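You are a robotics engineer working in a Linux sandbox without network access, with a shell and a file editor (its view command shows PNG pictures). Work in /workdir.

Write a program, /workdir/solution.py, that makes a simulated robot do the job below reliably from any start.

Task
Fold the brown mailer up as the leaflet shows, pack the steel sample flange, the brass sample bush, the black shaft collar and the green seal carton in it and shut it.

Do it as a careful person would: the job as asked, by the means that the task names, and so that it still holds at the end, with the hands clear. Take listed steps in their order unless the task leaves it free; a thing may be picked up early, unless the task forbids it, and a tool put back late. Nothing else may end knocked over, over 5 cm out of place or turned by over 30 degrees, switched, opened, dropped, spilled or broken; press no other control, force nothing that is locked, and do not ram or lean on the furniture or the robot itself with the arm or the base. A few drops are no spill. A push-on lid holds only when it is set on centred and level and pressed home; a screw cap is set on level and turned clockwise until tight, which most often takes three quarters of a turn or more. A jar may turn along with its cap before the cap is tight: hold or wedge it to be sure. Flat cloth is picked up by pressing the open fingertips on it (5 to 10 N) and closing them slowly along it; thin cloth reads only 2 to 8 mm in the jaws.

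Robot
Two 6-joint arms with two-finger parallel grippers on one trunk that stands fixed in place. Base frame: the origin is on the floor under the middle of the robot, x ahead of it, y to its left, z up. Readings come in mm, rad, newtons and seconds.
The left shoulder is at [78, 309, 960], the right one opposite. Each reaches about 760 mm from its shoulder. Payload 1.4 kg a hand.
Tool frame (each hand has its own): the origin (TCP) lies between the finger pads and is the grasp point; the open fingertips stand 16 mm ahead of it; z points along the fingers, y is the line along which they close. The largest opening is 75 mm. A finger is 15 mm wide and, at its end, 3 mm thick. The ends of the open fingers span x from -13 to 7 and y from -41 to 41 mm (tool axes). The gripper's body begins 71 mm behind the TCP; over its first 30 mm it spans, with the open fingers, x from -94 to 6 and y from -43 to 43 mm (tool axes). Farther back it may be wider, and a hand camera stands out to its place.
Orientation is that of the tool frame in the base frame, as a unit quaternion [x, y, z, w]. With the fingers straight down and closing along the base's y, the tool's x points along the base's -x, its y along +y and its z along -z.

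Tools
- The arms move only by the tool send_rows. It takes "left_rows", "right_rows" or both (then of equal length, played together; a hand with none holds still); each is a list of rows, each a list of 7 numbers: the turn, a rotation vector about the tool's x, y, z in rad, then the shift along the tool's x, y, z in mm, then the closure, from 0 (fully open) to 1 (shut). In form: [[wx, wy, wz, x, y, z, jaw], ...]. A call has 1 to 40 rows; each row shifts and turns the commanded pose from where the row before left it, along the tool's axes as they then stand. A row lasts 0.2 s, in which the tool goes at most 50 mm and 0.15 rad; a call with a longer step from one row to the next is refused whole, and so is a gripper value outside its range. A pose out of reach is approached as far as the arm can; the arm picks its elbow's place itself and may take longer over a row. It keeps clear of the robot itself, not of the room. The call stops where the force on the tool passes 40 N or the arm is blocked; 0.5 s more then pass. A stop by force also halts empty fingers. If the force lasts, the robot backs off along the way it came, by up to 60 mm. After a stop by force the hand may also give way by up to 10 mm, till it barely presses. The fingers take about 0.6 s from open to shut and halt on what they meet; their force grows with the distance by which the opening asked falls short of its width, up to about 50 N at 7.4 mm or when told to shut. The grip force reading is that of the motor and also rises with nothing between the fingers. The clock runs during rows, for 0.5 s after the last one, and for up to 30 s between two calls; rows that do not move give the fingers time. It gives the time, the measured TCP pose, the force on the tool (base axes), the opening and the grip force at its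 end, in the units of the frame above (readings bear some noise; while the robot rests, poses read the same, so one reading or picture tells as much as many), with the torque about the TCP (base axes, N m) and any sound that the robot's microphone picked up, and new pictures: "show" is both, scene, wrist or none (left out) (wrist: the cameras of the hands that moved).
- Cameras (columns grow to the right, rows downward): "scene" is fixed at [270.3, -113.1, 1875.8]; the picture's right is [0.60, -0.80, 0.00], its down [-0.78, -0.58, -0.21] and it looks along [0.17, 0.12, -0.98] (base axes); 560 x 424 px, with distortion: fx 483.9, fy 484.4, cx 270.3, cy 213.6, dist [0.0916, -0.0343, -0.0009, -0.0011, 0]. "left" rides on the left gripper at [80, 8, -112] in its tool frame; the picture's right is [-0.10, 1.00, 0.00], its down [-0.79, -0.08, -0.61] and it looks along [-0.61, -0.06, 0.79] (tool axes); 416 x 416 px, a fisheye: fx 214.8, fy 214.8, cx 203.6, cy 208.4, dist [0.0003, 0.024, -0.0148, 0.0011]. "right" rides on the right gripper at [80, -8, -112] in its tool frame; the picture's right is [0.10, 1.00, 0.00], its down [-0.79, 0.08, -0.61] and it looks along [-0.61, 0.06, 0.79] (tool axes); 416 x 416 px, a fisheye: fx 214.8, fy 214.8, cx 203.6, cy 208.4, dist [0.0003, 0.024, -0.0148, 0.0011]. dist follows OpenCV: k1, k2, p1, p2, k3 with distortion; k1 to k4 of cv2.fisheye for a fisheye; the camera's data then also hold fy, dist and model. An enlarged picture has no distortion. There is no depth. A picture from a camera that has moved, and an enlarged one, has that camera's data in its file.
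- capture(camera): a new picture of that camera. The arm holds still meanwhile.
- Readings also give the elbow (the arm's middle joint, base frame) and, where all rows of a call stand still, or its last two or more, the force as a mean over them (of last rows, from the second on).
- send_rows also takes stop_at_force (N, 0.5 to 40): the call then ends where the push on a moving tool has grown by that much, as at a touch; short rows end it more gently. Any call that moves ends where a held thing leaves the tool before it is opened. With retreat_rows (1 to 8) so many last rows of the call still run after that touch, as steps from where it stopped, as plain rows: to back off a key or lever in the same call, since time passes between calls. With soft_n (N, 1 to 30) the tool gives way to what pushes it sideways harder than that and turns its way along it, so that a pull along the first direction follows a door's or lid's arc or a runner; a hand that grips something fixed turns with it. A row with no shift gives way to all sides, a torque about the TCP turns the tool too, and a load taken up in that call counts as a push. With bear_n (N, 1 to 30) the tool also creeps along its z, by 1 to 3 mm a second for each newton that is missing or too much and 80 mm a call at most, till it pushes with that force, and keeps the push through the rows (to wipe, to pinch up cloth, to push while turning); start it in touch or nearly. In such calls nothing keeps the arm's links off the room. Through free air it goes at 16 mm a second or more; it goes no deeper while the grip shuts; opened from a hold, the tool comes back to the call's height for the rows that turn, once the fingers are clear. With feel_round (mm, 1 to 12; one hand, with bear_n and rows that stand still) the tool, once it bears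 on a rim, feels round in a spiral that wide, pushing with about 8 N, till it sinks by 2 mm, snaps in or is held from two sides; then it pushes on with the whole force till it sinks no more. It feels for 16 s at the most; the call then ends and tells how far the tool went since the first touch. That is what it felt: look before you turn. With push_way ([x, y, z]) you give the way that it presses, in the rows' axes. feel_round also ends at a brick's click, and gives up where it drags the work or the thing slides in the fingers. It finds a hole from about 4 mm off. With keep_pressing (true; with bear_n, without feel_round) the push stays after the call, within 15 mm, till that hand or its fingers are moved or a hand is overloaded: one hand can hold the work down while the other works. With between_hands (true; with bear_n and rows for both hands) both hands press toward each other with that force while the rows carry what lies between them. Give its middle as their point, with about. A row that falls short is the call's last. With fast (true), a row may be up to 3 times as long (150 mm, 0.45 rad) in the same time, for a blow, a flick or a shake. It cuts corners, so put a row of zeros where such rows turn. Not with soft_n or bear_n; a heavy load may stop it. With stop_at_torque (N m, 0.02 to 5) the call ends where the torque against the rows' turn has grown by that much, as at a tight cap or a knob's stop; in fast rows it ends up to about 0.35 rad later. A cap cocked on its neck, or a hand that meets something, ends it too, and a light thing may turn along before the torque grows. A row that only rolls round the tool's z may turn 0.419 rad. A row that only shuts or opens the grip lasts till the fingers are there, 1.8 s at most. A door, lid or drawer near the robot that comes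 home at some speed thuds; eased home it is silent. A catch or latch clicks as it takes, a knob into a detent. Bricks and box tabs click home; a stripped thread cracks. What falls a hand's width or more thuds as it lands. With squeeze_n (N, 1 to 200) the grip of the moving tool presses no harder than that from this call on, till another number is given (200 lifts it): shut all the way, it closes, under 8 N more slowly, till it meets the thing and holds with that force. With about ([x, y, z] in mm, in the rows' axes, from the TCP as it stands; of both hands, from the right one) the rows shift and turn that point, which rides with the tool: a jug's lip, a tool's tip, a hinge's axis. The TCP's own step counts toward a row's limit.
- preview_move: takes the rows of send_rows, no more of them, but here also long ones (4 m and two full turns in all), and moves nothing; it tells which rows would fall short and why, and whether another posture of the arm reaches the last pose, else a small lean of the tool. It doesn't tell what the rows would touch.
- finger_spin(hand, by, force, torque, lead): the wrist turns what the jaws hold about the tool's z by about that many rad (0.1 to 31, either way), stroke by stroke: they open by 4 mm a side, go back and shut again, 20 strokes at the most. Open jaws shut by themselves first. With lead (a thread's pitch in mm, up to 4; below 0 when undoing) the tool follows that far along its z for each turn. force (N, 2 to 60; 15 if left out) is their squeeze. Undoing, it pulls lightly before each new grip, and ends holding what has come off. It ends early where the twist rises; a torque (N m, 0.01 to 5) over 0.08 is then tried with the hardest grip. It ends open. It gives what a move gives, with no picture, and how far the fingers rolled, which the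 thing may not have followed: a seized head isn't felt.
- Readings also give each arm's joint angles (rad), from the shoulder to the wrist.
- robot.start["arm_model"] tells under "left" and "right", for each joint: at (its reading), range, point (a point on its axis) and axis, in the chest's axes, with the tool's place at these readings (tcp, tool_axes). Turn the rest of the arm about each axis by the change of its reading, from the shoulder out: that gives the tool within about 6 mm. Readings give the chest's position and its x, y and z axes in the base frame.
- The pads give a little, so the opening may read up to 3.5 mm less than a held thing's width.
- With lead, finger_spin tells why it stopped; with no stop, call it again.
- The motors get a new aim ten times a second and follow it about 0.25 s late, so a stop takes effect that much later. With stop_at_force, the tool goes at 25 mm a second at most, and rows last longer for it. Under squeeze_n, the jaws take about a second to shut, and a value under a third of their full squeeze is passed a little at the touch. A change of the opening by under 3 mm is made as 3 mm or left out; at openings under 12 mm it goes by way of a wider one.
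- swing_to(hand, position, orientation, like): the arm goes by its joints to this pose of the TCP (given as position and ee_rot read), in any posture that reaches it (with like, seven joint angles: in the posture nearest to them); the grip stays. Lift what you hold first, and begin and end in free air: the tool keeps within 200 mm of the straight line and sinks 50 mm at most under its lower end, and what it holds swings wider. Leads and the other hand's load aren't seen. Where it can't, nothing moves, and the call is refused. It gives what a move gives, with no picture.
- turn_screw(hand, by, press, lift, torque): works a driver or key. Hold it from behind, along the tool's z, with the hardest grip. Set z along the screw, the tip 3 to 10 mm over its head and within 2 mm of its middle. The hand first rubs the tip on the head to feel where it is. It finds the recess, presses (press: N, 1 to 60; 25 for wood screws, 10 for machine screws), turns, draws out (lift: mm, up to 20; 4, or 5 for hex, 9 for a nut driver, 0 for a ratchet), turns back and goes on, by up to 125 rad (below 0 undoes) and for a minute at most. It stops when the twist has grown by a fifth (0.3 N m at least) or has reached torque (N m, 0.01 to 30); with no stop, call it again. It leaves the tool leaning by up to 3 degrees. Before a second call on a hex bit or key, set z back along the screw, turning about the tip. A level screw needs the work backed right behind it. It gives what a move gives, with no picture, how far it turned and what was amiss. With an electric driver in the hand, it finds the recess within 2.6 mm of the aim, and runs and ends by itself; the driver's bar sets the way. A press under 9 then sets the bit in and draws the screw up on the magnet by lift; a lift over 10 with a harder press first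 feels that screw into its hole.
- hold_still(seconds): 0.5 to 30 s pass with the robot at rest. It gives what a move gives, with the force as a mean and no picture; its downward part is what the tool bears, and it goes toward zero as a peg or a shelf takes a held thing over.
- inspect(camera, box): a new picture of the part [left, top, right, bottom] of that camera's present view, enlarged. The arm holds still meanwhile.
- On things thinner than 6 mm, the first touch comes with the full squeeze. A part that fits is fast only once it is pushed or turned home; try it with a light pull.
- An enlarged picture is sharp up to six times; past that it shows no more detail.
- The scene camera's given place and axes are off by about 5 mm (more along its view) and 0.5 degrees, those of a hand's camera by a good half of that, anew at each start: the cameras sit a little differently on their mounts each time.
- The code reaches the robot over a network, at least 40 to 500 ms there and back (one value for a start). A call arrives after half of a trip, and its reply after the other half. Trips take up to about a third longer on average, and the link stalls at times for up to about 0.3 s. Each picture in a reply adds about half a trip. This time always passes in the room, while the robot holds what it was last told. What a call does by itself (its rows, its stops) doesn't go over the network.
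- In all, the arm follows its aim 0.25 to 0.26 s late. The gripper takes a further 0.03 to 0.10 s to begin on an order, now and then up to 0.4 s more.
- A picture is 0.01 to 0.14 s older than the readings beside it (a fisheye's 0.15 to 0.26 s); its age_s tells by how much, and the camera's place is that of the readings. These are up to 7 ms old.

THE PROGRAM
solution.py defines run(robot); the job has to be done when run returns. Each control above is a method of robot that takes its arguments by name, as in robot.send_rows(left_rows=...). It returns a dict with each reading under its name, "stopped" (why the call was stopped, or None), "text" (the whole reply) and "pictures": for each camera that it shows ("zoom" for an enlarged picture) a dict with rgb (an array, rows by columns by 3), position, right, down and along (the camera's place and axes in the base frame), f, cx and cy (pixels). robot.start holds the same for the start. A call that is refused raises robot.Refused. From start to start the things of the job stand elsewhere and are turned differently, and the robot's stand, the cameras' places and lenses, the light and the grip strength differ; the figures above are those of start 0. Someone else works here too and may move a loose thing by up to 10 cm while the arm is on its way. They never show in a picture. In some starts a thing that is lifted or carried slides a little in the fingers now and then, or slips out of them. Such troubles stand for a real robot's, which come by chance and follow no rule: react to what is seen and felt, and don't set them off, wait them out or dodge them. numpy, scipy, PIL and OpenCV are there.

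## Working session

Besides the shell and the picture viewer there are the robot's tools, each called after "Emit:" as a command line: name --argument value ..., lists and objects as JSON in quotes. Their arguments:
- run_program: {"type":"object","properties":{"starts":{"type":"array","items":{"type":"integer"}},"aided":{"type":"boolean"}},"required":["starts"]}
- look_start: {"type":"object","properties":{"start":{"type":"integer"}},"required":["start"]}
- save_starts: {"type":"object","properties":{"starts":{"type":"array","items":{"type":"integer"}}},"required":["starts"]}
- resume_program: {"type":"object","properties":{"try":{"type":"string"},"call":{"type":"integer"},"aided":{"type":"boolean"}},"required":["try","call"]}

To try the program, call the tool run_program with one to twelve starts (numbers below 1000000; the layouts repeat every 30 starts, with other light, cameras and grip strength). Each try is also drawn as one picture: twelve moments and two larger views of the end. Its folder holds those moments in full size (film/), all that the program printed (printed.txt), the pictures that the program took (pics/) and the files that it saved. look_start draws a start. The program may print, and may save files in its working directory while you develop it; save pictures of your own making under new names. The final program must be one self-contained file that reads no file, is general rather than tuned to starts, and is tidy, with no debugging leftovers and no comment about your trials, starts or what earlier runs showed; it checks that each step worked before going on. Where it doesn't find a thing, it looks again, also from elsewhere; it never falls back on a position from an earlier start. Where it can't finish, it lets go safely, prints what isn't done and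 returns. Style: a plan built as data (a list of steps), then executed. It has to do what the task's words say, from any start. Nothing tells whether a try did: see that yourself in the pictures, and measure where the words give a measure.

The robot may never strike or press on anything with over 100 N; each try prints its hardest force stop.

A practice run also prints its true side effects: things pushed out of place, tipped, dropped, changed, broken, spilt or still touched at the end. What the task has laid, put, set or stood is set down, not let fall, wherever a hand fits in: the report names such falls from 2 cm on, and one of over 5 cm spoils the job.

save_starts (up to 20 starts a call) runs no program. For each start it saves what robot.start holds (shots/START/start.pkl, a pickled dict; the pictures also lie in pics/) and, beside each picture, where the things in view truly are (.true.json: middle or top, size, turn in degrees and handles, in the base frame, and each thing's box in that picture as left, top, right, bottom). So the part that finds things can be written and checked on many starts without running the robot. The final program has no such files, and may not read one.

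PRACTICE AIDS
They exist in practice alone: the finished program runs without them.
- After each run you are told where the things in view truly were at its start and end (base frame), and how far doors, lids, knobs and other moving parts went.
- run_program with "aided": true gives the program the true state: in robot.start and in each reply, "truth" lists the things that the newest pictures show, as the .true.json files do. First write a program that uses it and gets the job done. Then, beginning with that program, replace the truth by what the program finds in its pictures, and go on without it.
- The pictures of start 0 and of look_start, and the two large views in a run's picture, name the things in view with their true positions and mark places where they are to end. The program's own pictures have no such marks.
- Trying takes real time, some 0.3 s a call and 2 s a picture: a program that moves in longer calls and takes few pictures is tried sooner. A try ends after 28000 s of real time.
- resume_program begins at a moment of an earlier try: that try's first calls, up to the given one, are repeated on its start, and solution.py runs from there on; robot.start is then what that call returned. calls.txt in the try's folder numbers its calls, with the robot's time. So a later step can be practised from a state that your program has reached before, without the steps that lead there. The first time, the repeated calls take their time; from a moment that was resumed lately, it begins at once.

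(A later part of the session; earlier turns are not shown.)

View /tmp/a.png

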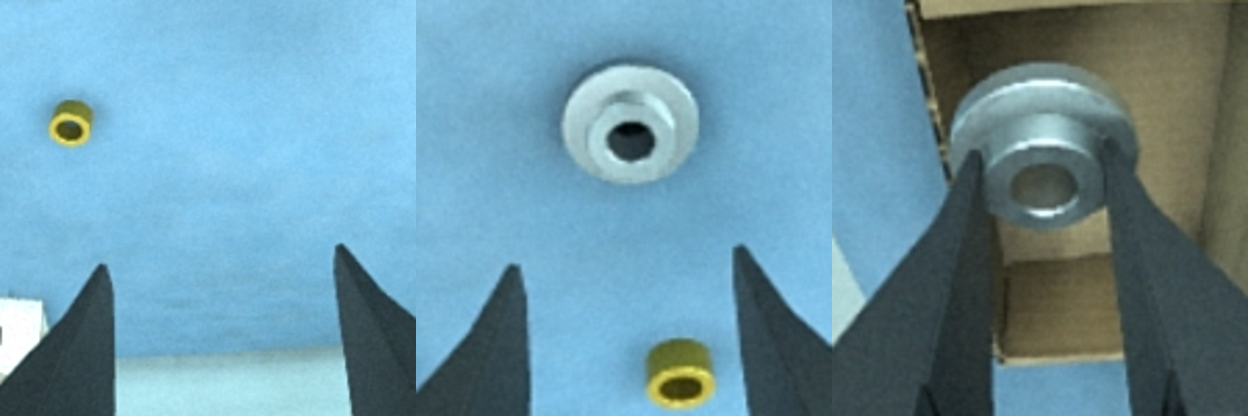

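```bash
cd /workdir && ls . src dev runs | head -120 && wc -l src/*.py && cat src/a_geometry.py src/c_motion.py
```

```text
.:
__pycache__
dev
pics
runs
shots
solution.py
src
start0

dev:
bot.py
box.py
dry.py
dry2.py
fing.py
fit.py
gaps.py
geo.py
guard.py
hooks.py
lib.py
log.sh
lp.py
mk.sh
ops.py
ops2.py
packmap.py
packopt.py
parts.py
reach.py
rect.py
see.py
sheet.py
stiff.py
t1.py
t10.py
t11.py
t12.py
t13.py
t14.py
t15.py
t16.py
t17.py
t18.py
t19.py
t2.py
t20.py
t21.py
t22.py
t23.py
t24.py
t25.py
t3.py
t4.py
t5.py
t6.py
t7.py
t8.py
t9.py
top.py
u1.py
u2.py
v.py

runs:
003_start0
004_start14
005_start14
006_start14
007_start14
008_start14
009_start14
010_start10
010_start14
011_start14
012_start14
013_start25
014_start14
015_start14
016_start14
017_start14
018_start14
019_start14
020_start14
021_start14
022_start14
023_start14
024_start14
025_start14
026_start14
027_start14
028_start14
029_start14
030_start14
031_start14
032_start14
033_start14
034_start14
035_start14
036_start14
037_start14
038_start14
039_start14
040_start14
041_start14
042_start14
043_start18
043_start19
043_start5
044_start14
045_start14
046_start14
047_start14
048_start14
049_start14
050_start14
051_start14

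  151 src/a_geometry.py
  274 src/b_vision.py
  239 src/c_motion.py
  189 src/d_job.py
  310 src/e_fold.py
  149 src/f_pack.py
   88 src/g_shut.py
   31 src/h_plan.py
 1431 total
"""Folds the brown mailer as its leaflet shows, packs the four samples in it and shuts it.

Lengths are in mm, forces in N and angles in degrees, except for joint angles (rad).
The mailer's own axes are u (along its length), v (toward the lid) and z (up from the table).
"""
import re
from collections import namedtuple

import cv2
import numpy as np
from scipy.ndimage import map_coordinates
from scipy.spatial.transform import Rotation

# ---------------------------------------------------------------- geometry

X, Y, Z = np.eye(3)
TABLE = 720.0


class Trouble(Exception):
    """A step did not work out."""


def vec(*v):
    return np.array(v[0] if len(v) == 1 else v, float)


def norm(v):
    return float(np.linalg.norm(v))


def unit(v):
    return vec(v) / norm(v)


def sind(a):
    return np.sin(np.radians(a))


def cosd(a):
    return np.cos(np.radians(a))


def wrap(a):
    return (a + 180) % 360 - 180


def turn_by(w):
    """The matrix of a rotation vector (rad)."""
    x, y, z = w
    a = (x * x + y * y + z * z) ** .5 + 1e-12
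    k = np.array([[0, -z, y], [z, 0, -x], [-y, x, 0]]) / a
    return np.eye(3) + np.sin(a) * k + (1 - np.cos(a)) * k @ k


def turn_of(R):
    """The rotation vector (rad) of a matrix."""
    return Rotation.from_matrix(R).as_rotvec()


def rot(axis, degrees):
    return turn_by(unit(axis) * np.radians(degrees))


def axes(z, x):
    """Axes with the given z, and x as near to the given one as can be."""
    z = unit(z)
    x = unit(vec(x) - z * (vec(x) @ z))
    return np.column_stack([x, np.cross(z, x), z])


class Frame:
    """A place on the table, and a turn about the vertical."""

    def __init__(self, centre, yaw, z=TABLE):
        self.o, self.yaw, self.R = vec(centre[0], centre[1], z), yaw, rot(Z, yaw)

    def point(self, *p):
        return self.o + vec(*p) @ self.R.T

    def way(self, *v):
        return vec(*v) @ self.R.T

    def local(self, p):
        return (vec(p) - self.o) @ self.R

    def hand(self, to_u, to_v, camera):
        """Tool axes: fingers down, but pointing so many degrees to +u and +v; the camera at that bearing."""
        z = unit((np.tan(np.radians(to_u)), np.tan(np.radians(to_v)), -1))
        lean = turn_by(np.cross(-Z, z) * np.arccos(-z[2]) / (np.hypot(*z[:2]) + 1e-12))
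        return self.R @ lean @ axes(-Z, (cosd(camera), sind(camera), 0))


WORLD = Frame((0, 0), 0, 0)

# ---------------------------------------------------------------- the mailer

Panel = namedtuple('Panel', 'parent crease axis outline')


def side_panels(s, side):
    def mirrored(*points):
        return vec([(s * u, v) for u, v in points])
    ear = mirrored((90, 54.7), (133, 54.7), (137, 58.5), (137, 91.3), (112.5, 105.5), (90, 106.8))
    axis = (0, -s, 0)
    return {
        side + ' front ear': Panel('front', (s * 90, 0), axis, ear * (1, -1)),
        side + ' back ear': Panel('back', (s * 90, 0), axis, ear),
        side + ' outer': Panel('base', (s * 93.2, 0), axis,
                               mirrored((93.2, -52.7), (151.2, -52.7), (151.2, 52.7), (93.2, 52.7))),
        side + ' top': Panel(side + ' outer', (s * 151.2, 0), axis,
                             mirrored((151.2, -48.5), (158.1, -48.5), (158.1, 48.5), (151.2, 48.5))),
        side + ' inner': Panel(side + ' top', (s * 158.1, 0), axis,
                               mirrored((158.1, -48.5), (213, -45.6), (213, 45.6), (158.1, 48.5))),
        side + ' wing': Panel('lid', (s * 82.2, 0), axis,
                              mirrored((82.2, 111.5), (98, 114.5), (112, 123), (123, 136), (130.5, 153),
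                                       (130.5, 184.5), (82.2, 201.5)))}


SIDE = {1: 'right', -1: 'left'}
PANELS = {
    'base': Panel(None, None, None, vec((-93.2, -51.5), (93.2, -51.5), (93.2, 51.5), (-93.2, 51.5))),
    'front': Panel('base', (0, -51.5), (-1, 0, 0), vec((-90, -51.5), (-90, -109), (90, -109), (90, -51.5))),
    'back': Panel('base', (0, 51.5), (1, 0, 0), vec((-90, 51.5), (90, 51.5), (90, 109.5), (-90, 109.5))),
    'lid': Panel('back', (0, 109.5), (1, 0, 0), vec((-82.2, 109.5), (82.2, 109.5), (82.2, 209), (-82.2, 209))),
    'flap': Panel('lid', (0, 209), (1, 0, 0), vec((-77.3, 209), (77.3, 209), (77.3, 243), (72, 255), (60, 260.5),
                                                  (-60, 260.5), (-72, 255), (-77.3, 243))),
    **side_panels(1, 'right'), **side_panels(-1, 'left')}


def folded(folds):
    """Each panel's turn and shift from the flat blank, with the creases at these angles."""
    placed = {'base': (np.eye(3), np.zeros(3))}
    for name, panel in PANELS.items():
        if panel.parent:
            R, t = placed[panel.parent]
            r, c = rot(panel.axis, folds.get(name, 0)), vec(*panel.crease, 1.5)
            placed[name] = R @ r, t + R @ (c - r @ c)
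    return placed


def on_panel(name, point, folds):
    """Where a point of the flat blank gets to, and the panel's axes there."""
    R, t = folded(folds)[name]
    return R @ vec(point) + t, R


def crease_moment(length, angle):
    """N mm that it takes to bend a crease of that length so far."""
    return length * np.clip(angle / 13, 0, 1) * (1.1 + .003 * angle)


# ---------------------------------------------------------------- the arms

TCP, TIP = vec(0, 0, 0), vec(0, 0, 16)
STIFFNESS = vec(80, 80, 80, 10, 10, 10)                                   # N m / rad
FRICTION = vec((4, 13, 8, 12, 9, 8), (-4, -17, -11, -10, -8, -8)) / 1000  # rad, going up and going down
BACKLASH = np.radians((.15, .07, .05, .07, .06, .06))
# An arm's flaws: joint zeros (degrees), shift of its base, shift and turn of its camera on the mount.
FLAW_SPREAD = vec(1, .8, .8, 5, 2.5, 2.5, 25, 15, 10, 3, 3, 3, .3, .3, .3)


def jaw_for(opening):
    return 1 - opening / 75


def finger(R, toward, opening):
    """The inner corner, in tool axes, of the fingertip that lies toward that side."""
    return vec(0, np.sign(R[:, 1] @ toward) * opening / 2, 16)


class Aim:
    """A waypoint: the tool's point `at` goes to p, turned R, and pushes with `force`. None keeps what was."""

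    def __init__(self, p=None, R=None, opening=None, force=(0, 0, 0), at=TIP):
        self.p, self.R, self.opening, self.force, self.at = p, R, opening, vec(force), at


class Arm:
    """One arm: its kinematics, how it is truly built, and what it was last told."""

    def __init__(self, name, start):
        model, chest = start['arm_model'][name], vec(start['chest position'])
        self.name, self.joints = name, [i for i, axis in enumerate(model['axis']) if norm(axis) > .5]
        self.zero, self.range, self.points = [vec(model[k])[self.joints] for k in ('at', 'range', 'point')]
        self.points = self.points + chest
        self.axes = vec([unit(model['axis'][i]) for i in self.joints])
        self.tool = vec(model['tcp']) + chest, Rotation.from_matrix(vec(model['tool_axes']).T).as_matrix()
        self.flaws, self.way, self.aim, self.steady = np.zeros(15), np.zeros(6), Aim(), np.zeros(3)
        self.read(start)
        self.restart()

    def nominal(self, q):
        """TCP, tool axes, and the joints' points and axes, as the readings have them."""
        R, t, points, turns = np.eye(3), np.zeros(3), [], []
        for axis, point, angle in zip(self.axes, self.points, q - self.zero):
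            points.append(R @ point + t)
            turns.append(R @ axis)
            r = turn_by(axis * angle)
            R, t = R @ r, t + R @ (point - r @ point)
        return R @ self.tool[0] + t, R @ self.tool[1], vec(points), vec(turns)

    def true(self, q, at=TCP, flaws=None):
        """Where that point of the tool truly is, the tool's axes, and the Jacobian of both."""
        flaws = self.flaws if flaws is None else flaws
        p, R, points, turns = self.nominal(q + np.radians(flaws[:6]))
        p = p + R @ at
        return p + flaws[6:9], R, np.vstack([np.cross(turns, p - points).T, turns.T])

    def solve(self, p, R, at=TCP, seed=vec(.4, .6, 1.6, .7, 1.55, 0), flaws=None):
        """Joint angles for a pose, and the miss in mm and degrees. At a joint's limit the turn gives way."""
        q, low, high = seed.copy(), self.range[:, 0] + .05, self.range[:, 1] - .05
        for _ in range(40):
            here, turned, J = self.true(q, at, flaws)
            miss = np.r_[p - here, 40 * turn_of(R @ turned.T)]
            J[3:] *= 40
            d = np.linalg.solve(J.T @ J + 4 * np.eye(6), J.T @ miss)
            J[:, (q <= low) & (d < 0) | (q >= high) & (d > 0)] = 0
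            d = np.linalg.solve(J.T @ J + 4 * np.eye(6), J.T @ miss)
            q = np.clip(q + d * min(1, .3 / (np.abs(d).max() + 1e-9)), low, high)
            if np.abs(d).max() < 2e-5:
                break
        return q, norm(miss[:3]), np.degrees(norm(miss[3:]) / 40)

    def read(self, reply):
        self.reading = vec(reply[self.name + '_position']), Rotation.from_quat(reply[self.name + '_ee_rot']).as_matrix()
        self.q = vec(reply[self.name + '_joint angles'])[self.joints]
        self.force, self.opening = vec(reply[self.name + '_ft_force']), reply[self.name + '_opening']

    def restart(self):
        """Takes up the pose at which the arm stands; what it is told to hold is then known only roughly."""
        self.told, self.goal, self.doubt = self.reading, self.q - BACKLASH * self.way, 1.
        p, R, _ = self.true(self.goal, self.aim.at)
        self.aim = Aim(p, R, self.opening if self.aim.opening is None else self.aim.opening, at=self.aim.at)

    def settle(self):
        """In free air, what is left of the miss is an error in the pose thought to be commanded."""
        p, R = self.nominal(self.goal + BACKLASH * self.way)[:2]
        self.told = (self.told[0] + self.doubt * (self.reading[0] - p),
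                     turn_by(self.doubt * turn_of(self.reading[1] @ R.T)) @ self.told[1])
        self.doubt = max(.2, self.doubt / (1 + self.doubt))

    def place(self, at=None):
        """Where a point of the tool has got to."""
        return self.true(self.q - BACKLASH * self.way, self.aim.at if at is None else at)[0]

    def give(self, way):
        """mm per newton by which the aimed point yields along that direction."""
        lever = self.true(self.goal, self.aim.at)[2][:3].T @ way
        return (lever * lever / STIFFNESS).sum() / 1000

    def command(self, q, aim):
        """The pose to ask for so that the soft joints get to q, against their friction and the aim's force."""
        self.way, self.goal = np.where(np.abs(q - self.goal) > 3e-4, np.sign(q - self.goal), self.way), q
        torque = self.true(q, aim.at)[2][:3].T @ aim.force / 1000
        q = q + torque / STIFFNESS + np.abs(self.way) * np.where(self.way > 0, *FRICTION) + BACKLASH * self.way
        return (*self.nominal(np.clip(q, self.range[:, 0] + .02, self.range[:, 1] - .02))[:2], jaw_for(aim.opening))

    def camera_pose(self, q, mount, flaws):
        p, R, _ = self.true(q, mount + flaws[9:12], flaws)
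        return p, R @ turn_by(np.radians(flaws[12:]))

    def camera(self, picture):
        """The hand's picture, with the posture, mount and tool axes that it was taken with."""
        cam, (p, R) = with_colours(picture), self.reading
        return self.corrected({**cam, 'q': self.q - BACKLASH * self.way, 'mount': (cam['position'] - p) @ R, 'axes': R,
                               'load': norm(self.aim.force)})

    def corrected(self, cam):
        """The camera where it truly was."""
        place, turned = self.camera_pose(cam['q'], cam['mount'], self.flaws)
        return moved_camera(cam, place - cam['position'], turned @ cam['axes'].T)

    def camera_slope(self, q, mount):
        """How the camera's place and turn change with each flaw."""
        p, R = self.camera_pose(q, mount, self.flaws)
        poses = [self.camera_pose(q, mount, self.flaws + .05 * e) for e in np.eye(15)]
        return vec([np.r_[a - p, np.degrees(turn_of(b @ R.T))] for a, b in poses]).T / .05

    def learn(self, sights):
        """Fits the flaws to sights (posture, mount, place, axes, covariance). Gives each sight's misfit."""
        for attempt in range(6):
            info, pull, misfits = np.diag(FLAW_SPREAD ** -2), -self.flaws / FLAW_SPREAD ** 2, []
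            for q, mount, p, R, cover in sights:
                place, turned = self.camera_pose(q, mount, self.flaws)
                miss, slope = np.r_[p - place, np.degrees(turn_of(R @ turned.T))], self.camera_slope(q, mount)
                weight = np.linalg.inv(cover + np.diag([.5] * 3 + [.03] * 3))
                misfits.append(miss @ weight @ miss / 6)
                weight /= 1 + misfits[-1] / 2 * (attempt > 1)
                info, pull = info + slope.T @ weight @ slope, pull + slope.T @ weight @ miss
            self.flaws = self.flaws + np.linalg.solve(info, pull)
        return vec(misfits)


class Hands:
    """Both arms, moved by waypoints in true coordinates. Side +1 is the right arm, -1 the left."""

    def __init__(self, robot):
        self.robot, self.heard = robot, ''
        self.arm = {s: Arm(name, robot.start) for s, name in SIDE.items()}

    def go(self, paths, step=30, hold=0, **options):
        """Takes each hand of {side: aims} through its aims along straight lines, both in step."""
        paths = {s: aims if isinstance(aims, list) else [aims] for s, aims in paths.items()}
        poses = {s: [] for s in paths}
        for i in range(max(map(len, paths.values()))):
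            legs, count = {}, 1
            for s, aims in paths.items():
                new, old = aims[min(i, len(aims) - 1)], self.arm[s].aim
                begin = old.p + old.R @ (new.at - old.at)
                new = Aim(begin if new.p is None else new.p, old.R if new.R is None else new.R,
                          old.opening if new.opening is None else new.opening, new.force, new.at)
                legs[s] = begin, old, new, turn_of(new.R @ old.R.T)
                count = max(count, norm(new.p - begin) / step, norm(legs[s][3]) / .11, norm(new.force - old.force) / 4)
            count = int(np.ceil(count))
            for s, (begin, old, new, turn) in legs.items():
                arm = self.arm[s]
                for t in np.arange(1, count + 1) / count:
                    aim = Aim(begin + t * (new.p - begin), turn_by(turn * t) @ old.R,
                              old.opening + t * (new.opening - old.opening), old.force + t * (new.force - old.force), new.at)
                    poses[s].append(arm.command(arm.solve(aim.p, aim.R, aim.at, arm.goal)[0], aim))
                arm.aim = new
        self.send(poses, hold, **options)

    def swing(self, aims, hold=1, **options):
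        """Takes each hand of {side: aim} through free air by its joints."""
        ends = {s: self.arm[s].solve(aim.p, aim.R, aim.at)[0] for s, aim in aims.items()}
        count = 1 + int(max(np.abs((q - self.arm[s].goal) * (1.2, 1.2, 1.2, 1, 1, 1)).max() for s, q in ends.items()) / .1)
        poses = {}
        for s, aim in aims.items():
            arm = self.arm[s]
            arm.aim = Aim(aim.p, aim.R, arm.aim.opening if aim.opening is None else aim.opening, at=aim.at)
            poses[s] = [arm.command(q, arm.aim) for q in np.linspace(arm.goal, ends[s], count + 1)[1:]]
        self.send(poses, hold, **options)
        for s in aims:
            self.arm[s].settle()

    def rows(self, poses):
        """Rows through the poses, and for each row the pose that it heads for."""
        rows, heads, here = {s: [] for s in poses}, [], {s: self.arm[s].told for s in poses}
        for i, goals in enumerate(zip(*poses.values())):
            goals = dict(zip(poses, goals))
            turns = {s: turn_of(here[s][1].T @ goals[s][1]) for s in poses}
            count = 1 + int(max(max(norm(goals[s][0] - here[s][0]) / 49, norm(turns[s]) / .148) for s in poses))
            heads += [i] * count
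            for s, (p, R, jaw) in goals.items():
                for k in range(count):
                    shift = (p - here[s][0]) / count @ here[s][1] @ turn_by(turns[s] * k / count)
                    rows[s].append(np.r_[turns[s] / count, shift, np.clip(jaw, 0, 1)].round(6).tolist())
                here[s] = p, R
        return rows, heads

    def send(self, poses, hold, carrying=False, **options):
        """Plays the poses. Card that slides in the fingers stops a call; unless carrying, the move then goes on."""
        poses = {s: path + path[-1:] * hold for s, path in poses.items()}
        for _ in range(5):
            held = {s: (*arm.told, jaw_for(arm.aim.opening)) for s, arm in self.arm.items()}
            rows, heads = self.rows(poses)
            for first in range(0, len(heads), 40):
                reply = self.robot.send_rows(**{SIDE[s] + '_rows': r[first:first + 40] for s, r in rows.items()}, **options)
                self.take(reply)
                if reply['stopped']:
                    break
            else:
                for s, path in poses.items():
                    self.arm[s].told = path[-1][:2]
                return
            if carrying or 'left the tool' not in reply['stopped']:
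                break
            row = re.search(r'row (\d+)', reply['text'])
            done = heads[min(len(heads) - 1, first + int(row.group(1)) - 1)] if row else 0
            left = heads[-1] + 1 - done
            poses = {s: poses[s][done:] if s in poses else [held[s]] * left for s in self.arm}
            for arm in self.arm.values():
                arm.told, arm.doubt = arm.reading, 1.
        for arm in self.arm.values():
            arm.restart()
        raise Trouble('a move was stopped: ' + reply['stopped'])

    def take(self, reply):
        self.heard += ''.join(re.findall(r'heard:.*', reply['text']))
        for arm in self.arm.values():
            arm.read(reply)

    def wait(self, seconds):
        self.take(self.robot.hold_still(seconds=seconds))

    def picture(self, s):
        return self.arm[s].camera(self.robot.capture(camera=SIDE[s])['pictures'][SIDE[s]])
```

```bash
cd /workdir && cat src/d_job.py src/f_pack.py
```

```text
# ---------------------------------------------------------------- what all steps share

FLAT_PLACE, WORK_PLACE = Frame((405, -45), 0), Frame((395, 0), -90)


def view(s, x=WORK_PLACE.o[0] - 20, y=0):
    """The open hand above its own side, its camera looking in at the mailer."""
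    return Aim(vec(x, y - s * 110, TABLE + 180), WORLD.hand(0, s * 25, -s * 90), 75)


def aside(s):
    """The open hand well out of the way, its camera looking over its side of the table."""
    return Aim(vec(400, -s * 380, TABLE + 210), WORLD.hand(25, 0, 180), 75)


class Job:
    """The hands, and what is known of the mailer and the samples."""

    def __init__(self, robot):
        self.robot, self.hands = robot, Hands(robot)
        self.arm, self.go, self.swing = self.hands.arm, self.hands.go, self.hands.swing
        self.box, self.folds, self.samples, self.packed = None, {}, {}, set()
        self.holds = {1: None, -1: None}

    def look(self, doubtful={}, slip=10, sides=(1, -1)):
        """Measures the mailer's place and creases. Doubtful creases are searched for from where they should be."""
        cams = [self.hands.picture(s) for s in sides]
        box, folds = self.box, {**self.folds, **doubtful}
        spread = {name: 12 if name in doubtful else 4 for name in folds}
        fit = fit_outline(cams, box, folds, (slip, slip / 3), spread, (1, .2), (slip + 6, slip, 5))
        box, folds = fit.box, fit.folds
        for name in doubtful:
            angles = folds[name] + np.arange(-100, 61, 10)
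            folds[name] = max(angles[angles > -15], key=lambda a: sum(
                agreement(cam, box, {**folds, name: a}) for cam in fit.cams) - 2 * abs(a - folds[name]))
        fit = fit_outline(cams, box, folds, (5, 2), spread, (1, .2), (9, 5, 3, 3))
        if fit.edges < 50:
            raise Trouble('the mailer is not seen where it should be')
        self.box, self.folds = fit.box, fit.folds
        return fit.cams

    def need(self, name, least):
        if self.folds.get(name, 0) < least:
            raise Trouble('the %s panel stands at %.0f degrees only' % (name, self.folds.get(name, 0)))

    def brace(self, s, push):
        """The aim with which a holding hand bears a level push on the mailer."""
        return Aim(force=self.arm[s].steady - push * (1, 1, 0), at=self.arm[s].aim.at)

    def sweep(self, s, path, chunk, step=12, brace=0., settle=1):
        """Pushes card along (aim, direction, newtons) waypoints, pushing more or less by the lag that is read."""
        arm, extra = self.arm[s], 0
        chunks = [path[i:i + chunk] for i in range(0, len(path), chunk)]
        for i, part in enumerate(chunks + [path[-1:]] * settle):
            aims = []
            for aim, way, push in part:
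                push = way * max(push + extra, 0)
                aims.append(Aim(aim.p + .3 * push, aim.R, aim.opening, aim.force + push, aim.at))
            holder = {-s: [self.brace(-s, brace * aim.force) for aim in aims]} if brace else {}
            self.go({s: aims, **holder}, step)
            lag = (aims[-1].p - arm.place()) @ way
            extra += np.clip(.7 * lag / arm.give(way), -3, 3)
            if i >= len(chunks) - 1 and lag < 2.5:
                break
        return lag

    def let_go(self, s):
        """Eases off, opens a little and draws the hand back along its fingers."""
        arm = self.arm[s]
        at, opening = arm.aim.at, min(75, arm.opening + 22)
        self.go({s: [Aim(arm.place(), at=at), Aim(opening=opening, at=at)]}, hold=2, squeeze_n=200)
        self.go({s: Aim(arm.aim.p - arm.aim.R[:, 2] * 75 + Z * 10, at=at)})
        self.holds[s] = None

    def stand_back(self, *sides):
        """Lifts the hands and takes them to where their cameras see the mailer."""
        self.go({s: Aim(vec(*self.arm[s].aim.p[:2], max(self.arm[s].aim.p[2], TABLE + 130)), at=self.arm[s].aim.at)
                 for s in sides}, 45)
        self.swing({s: view(s) for s in sides})

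    def free_hands(self):
        for s in SIDE:
            if self.arm[s].place(TIP)[2] < TABLE + 150:
                self.let_go(s)
        self.stand_back(1, -1)


# ---------------------------------------------------------------- getting ready

def search_blank(job, cams):
    fit = fit_outline(cams, find_blank(cams), {}, (20, 5), {}, (2, .3), (9, 5, 3))
    if fit.edges < 100:
        raise Trouble('the blank is not found')
    job.box = fit.box


def find_mailer(job):
    job.go({s: Aim(arm.aim.p + Z * max(0, TABLE + 200 - arm.aim.p[2])) for s, arm in job.arm.items()})
    job.swing({s: aside(s) for s in SIDE})
    try:
        search_blank(job, [with_colours(job.robot.capture(camera='scene')['pictures']['scene'])])
    except Trouble:
        job.swing({1: view(1)})
        search_blank(job, [job.hands.picture(1)])


def hand_points(arm, q):
    """The outermost points of a hand and its wrist."""
    p, R, joints, _ = arm.nominal(q)
    return np.vstack([p + vec((90, 0, -112), (-94, 0, -60), (0, 45, 16), (0, -45, 16), (-44, 0, -166)) @ R.T, joints[3]])


def in_free_air(arm, postures):
    points = np.vstack([hand_points(arm, q) for q in postures])
    return points[:, 2].min() > TABLE + 65 and 215 < points[:, 0].min() and points[:, 0].max() < 600


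def telling_postures(job, s, count):
    """Postures over the work place that see the blank and together tell most about the arm's flaws."""
    arm, rng, mount, options = job.arm[s], np.random.default_rng(count), vec(80, 0, -112), []
    for _ in range(4000):
        R = WORLD.hand(rng.uniform(-35, 50), s * rng.uniform(-30, 50), 180 + s * rng.uniform(-50, 120))
        p = vec(rng.uniform(320, 500), s * rng.uniform(-220, 40), TABLE + rng.uniform(90, 170))
        sight = job.box.point(0, 45, 0) - p - R @ mount
        if len(options) < 50 and norm(sight) < 380 and unit(sight) @ R @ (-.3, 0, .95) > .93:
            q, miss, lean = arm.solve(p, R)
            if miss + lean < .5 and in_free_air(arm, [q]):
                options.append((q, arm.camera_slope(q, mount) * vec(1, 1, 1, 4, 4, 4)[:, None]))
    info, chosen = np.diag(FLAW_SPREAD ** -2), []
    while options and len(chosen) < count:
        q, slope = options.pop(int(np.argmax([np.linalg.slogdet(info + j.T @ j)[1] for _, j in options])))
        info = info + slope.T @ slope
        chosen.append(q)
    return sorted(chosen, key=lambda q: abs(q[5] - min(c[5] for c in chosen)))


def sight_of_blank(job, cam, rough):
    fit = fit_outline([aimed_at_blank(cam, job.box) if rough else cam], job.box, {}, (.01, .01), {}, (10, 3),
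                      (20, 14, 9, 5, 3, 3) if rough else (9, 5, 3, 3))
    return cam['q'], cam['mount'], fit.cams[0]['position'], fit.cams[0]['axes'], fit.cover[-6:, -6:]


def calibrate(job, s):
    """Learns how far the hand and its camera truly lie from the readings, by looking at the blank from all round."""
    arm, taken, sights = job.arm[s], [], []
    for q in telling_postures(job, s, 8):
        if not in_free_air(arm, np.linspace(arm.goal, q, 8)):
            job.swing({s: view(s)}, hold=0)
        job.swing({s: Aim(*arm.true(q, TIP)[:2], 75)}, hold=2)
        taken.append(job.hands.picture(s))
    job.swing({s: aside(s)})
    for rough in (True, False):
        sights = [sight_of_blank(job, arm.corrected(cam), rough) for cam in taken]
        misfits = arm.learn(sights)
    arm.aim = Aim(*arm.true(arm.goal, TIP)[:2], 75)
    if (misfits < 3).sum() < 6:
        raise Trouble('the pictures of the blank do not agree')


def drag(job, middle, turn):
    """Presses on the blank with both hands, takes its middle to that place and turns it."""
    start, press = job.box.point(0, 45, 3), 10
    near = -X * np.clip(start[0] - 470, 0, 45)
    above, stroke = {}, {}
    for s in SIDE:
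        way = [start + (middle - start) * t + rot(Z, turn * (t - .5)) @ (near - Y * s * 95) for t in np.linspace(0, 1, 7)]
        above[s] = Aim(way[0] + Z * 70, WORLD.hand(12 - near[0] / 3, s * 20, 180), 0)
        stroke[s] = [Aim(way[0] + Z * 8), Aim(way[0]), Aim(force=-Z * press)]
        stroke[s] += [Aim(b, force=(b - a) / max(norm(b - a), 3) * press * .65 - Z * press) for a, b in zip(way, way[1:])]
        stroke[s].append(Aim(force=-Z * press))
    job.swing(above, hold=0)
    job.go({s: aims[0] for s, aims in stroke.items()})
    job.go({s: aims[1:] for s, aims in stroke.items()}, 10, hold=1)
    job.go({s: [Aim(arm.place(), force=-Z * 2), Aim(arm.place() + Z * 60)] for s, arm in job.arm.items()})


def place_blank(job):
    """Drags the blank in front of the robot, the lid to the left: the long walls are then folded across the robot."""
    goal = FLAT_PLACE.point(0, 45, 3)
    for _ in range(9):
        job.swing({s: view(s) for s in SIDE})
        search_blank(job, [job.hands.picture(s) for s in SIDE])
        off, turn = norm(job.box.point(0, 45, 3) - goal), wrap(FLAT_PLACE.yaw - job.box.yaw)
        if off < 14 and abs(turn) < 5:
            return job.look()
        drag(job, goal, 0 if off > 45 else np.clip(1.15 * turn, -55, 55))
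    raise Trouble('the blank does not follow the hands')


# ---------------------------------------------------------------- the samples

# The hand that takes a sample, its place in the mailer, and the lean with which the hand fits between wall and lid.
Slot = namedtuple('Slot', 'side u v lean')
SLOTS = {FLANGE: Slot(-1, -38, -15, 25), BUSH: Slot(-1, -23, 29, 49), COLLAR: Slot(1, 28, 28, 49), CARTON: Slot(1, 22, -15, 25)}
PAD = vec(0, 0, 11)


def leaning(bearing, lean):
    """Tool axes with the camera at that bearing, and the fingers leaning away from it."""
    return rot(Z, bearing) @ rot(Y, lean) @ axes(-Z, X)


def lookouts(s):
    return [aside(s)] + [Aim(vec(x, -s * y, TABLE + 235), WORLD.hand(lean, 0, 180), 75) for x, y, lean in (
        (480, 230, 40), (340, 300, 12), (470, 480, 35), (470, 90, 40))]


def find_sample(job, name):
    """Looks for a sample from one place after another, and notes its neighbour too."""
    s = SLOTS[name].side
    for aim in lookouts(s):
        job.swing({s: aim})
        found = find_samples(job.hands.picture(s))
        job.samples.update({n: place for n, (place, _) in found.items() if SLOTS[n].side == s and n not in job.packed})
        if name in found:
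            return
    raise Trouble('the %s is not found' % name)


def room_round(job, name, p, R):
    """How far the open hand stays from the other samples, the folded mailer, the robot and the leaflet."""
    half = min(41, SAMPLES[name].grip_width / 2 + 17)
    hand = vec([(x, side * y, z) for side in (1, -1) for x, y, z in (
        (6, half, 16), (-6, half, 16), (-23, half + 3, -5), (8, half + 3, -10), (-42, 44, -26), (-92, 44, -50),
        (-92, 44, -95), (12, 44, -55), (92, 20, -100), (-44, 40, -190))])
    points = p + (hand - PAD) @ R.T
    gaps = [points[:, 0].min() - 195, max(630, p[0] + 55) - points[:, 0].max()]
    for other, place in job.samples.items():
        if other != name and other not in job.packed:
            q = place.local(points)
            gaps.append(np.maximum(np.hypot(q[:, 0], q[:, 1]) - SAMPLES[other].radius, q[:, 2] - 22).min())
    if job.folds.get('back', 0) > 45:
        gaps.append((np.abs(job.box.local(points)) - (135, 60, 215)).max(1).min())
    return min(gaps)


def choose_grip(job, name, leans):
    """The bearing and lean with which the hand best reaches a sample, or None."""
    s, place = SLOTS[name].side, job.samples[name]
    arm, p, options = job.arm[s], place.point(0, 0, SAMPLES[name].grip_height), []
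    for lean in leans:
        for bearing in place.yaw + np.arange(90, 450, 180 if name == CARTON else 15):
            R, swing = leaning(bearing, lean), s * wrap(bearing - 180)
            if -70 < swing < 135:
                q, miss, tilt = map(vec, zip(*[arm.solve(p + Z * up, R, PAD) for up in (0, 80)]))
                slack, room = np.minimum(q - arm.range[:, 0], arm.range[:, 1] - q).min(), room_round(job, name, p, R)
                if (miss + tilt).max() < 1 and slack > .14 and room > 0:
                    options.append((min(room, 20) + 30 * min(slack, .4) - abs(swing - 15) / 20 - abs(lean - 25) / 10,
                                    180 + s * swing, lean))
    return max(options)[1:] if options else None


def lower(job, s, p, above, **options):
    """Takes the pads down to p by way of p + above, making good the miss that is read there."""
    arm = job.arm[s]
    job.go({s: Aim(p + above, at=PAD)}, 15, hold=1, **options)
    job.go({s: Aim(p + .8 * np.clip(arm.aim.p - arm.place(), -8, 8), at=PAD)}, 9, hold=1, **options)
    if arm.place()[2] > p[2] + 8:
        job.go({s: Aim(p + above + Z * 55, at=PAD)}, **options)
        raise Trouble('something is under the hand')


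def check_grip(job, name):
    s = SLOTS[name].side
    job.holds[s] = name if abs(job.arm[s].opening + 1 - SAMPLES[name].grip_width) < 5 else None
    if not job.holds[s]:
        raise Trouble('the %s is not in the fingers' % name)


def pick(job, name, leans):
    """Takes a sample from the table, after a last look from just above it. Gives the lean of the hand."""
    s, sample = SLOTS[name].side, SAMPLES[name]
    for _ in range(4):
        grip, place = choose_grip(job, name, leans), job.samples[name]
        if grip is None:
            raise Trouble('the %s cannot be reached' % name)
        job.swing({s: Aim(place.point(0, 0, sample.grip_height + 75), leaning(*grip), min(75, sample.grip_width + 26), at=PAD)})
        found = find_samples(job.hands.picture(s))
        if name not in found:
            find_sample(job, name)
            continue
        seen = job.samples[name] = found[name][0]
        turn = wrap(2 * (seen.yaw - place.yaw)) / 2 * (name == CARTON)
        if norm(seen.o - place.o) < 15 and abs(turn) < 12:
            job.go({s: Aim(seen.point(0, 0, 60), leaning(grip[0] + turn, grip[1]), at=PAD)})
            lower(job, s, seen.point(0, 0, sample.grip_height), Z * 26)
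            job.go({s: Aim(opening=0, at=PAD)}, hold=6, squeeze_n=14 if name == CARTON else 30)
            check_grip(job, name)
            job.go({s: Aim(job.arm[s].aim.p + Z * 35, at=PAD)}, 15, carrying=True)
            return grip[1]
    raise Trouble('the %s does not keep its place' % name)


def set_down(job, name, p, above=Z * 26):
    """Stands the held sample there and opens just enough to leave it."""
    s = SLOTS[name].side
    check_grip(job, name)
    lower(job, s, p + Z * (SAMPLES[name].grip_height - 1.5), above, carrying=True)
    check_grip(job, name)
    job.go({s: Aim(opening=SAMPLES[name].grip_width + 8, at=PAD)}, hold=2, squeeze_n=200)
    job.holds[s] = None


def set_aside(job, name):
    """Puts a sample where it is out of the way and easy to reach."""
    s = SLOTS[name].side
    lean = pick(job, name, (10, 20, 30, 40, 47))
    others = [place.o for other, place in job.samples.items() if other != name and other not in job.packed]
    spot = max((vec(x, -s * y, TABLE) for y in (410, 490) for x in (420, 520)),
               key=lambda p: min([95] + [norm(p - o) for o in others]))
    job.go({s: Aim(spot + Z * 48, leaning(180 + s * 25, lean), at=PAD)}, 25, carrying=True)
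    set_down(job, name, spot)
    job.go({s: Aim(job.arm[s].aim.p + Z * 70, at=PAD)})
    job.samples[name] = Frame(spot, 90 + s * 25)


def pack(job, name):
    """Takes a sample over the side wall and stands it in its place, coming from in front of the lid."""
    s, u, v, lean = SLOTS[name]
    box, R = job.box, leaning(job.box.yaw - 90, lean)
    if job.holds[s] != name:
        job.free_hands()
        job.swing({-s: view(-s, y=s * 90)}, hold=0)
        find_sample(job, name)
        if choose_grip(job, name, [lean]) is None:
            set_aside(job, name)
        pick(job, name, [lean])
        job.go({s: [Aim(box.point(s * 200, -10, 52), R, at=PAD), Aim(box.point(s * 165, -10, 92), at=PAD)]}, 25, carrying=True)
    slant = box.way(0, -lean / 5, 25)
    job.go({s: Aim(box.point(u, v - lean / 2.5, 92), R, at=PAD)}, 25, hold=1, carrying=True)
    job.look({'lid': job.folds['lid']})
    set_down(job, name, job.box.point(u, v, 3), slant)
    job.packed.add(name)
    p = job.arm[s].aim.p
    job.go({s: [Aim(p + slant, at=PAD), Aim(p + 2 * slant + Z * 40, at=PAD)]}, 15)
    job.go({s: Aim(box.point(s * 110, -20, 150), at=PAD)})
    job.stand_back(s)
```

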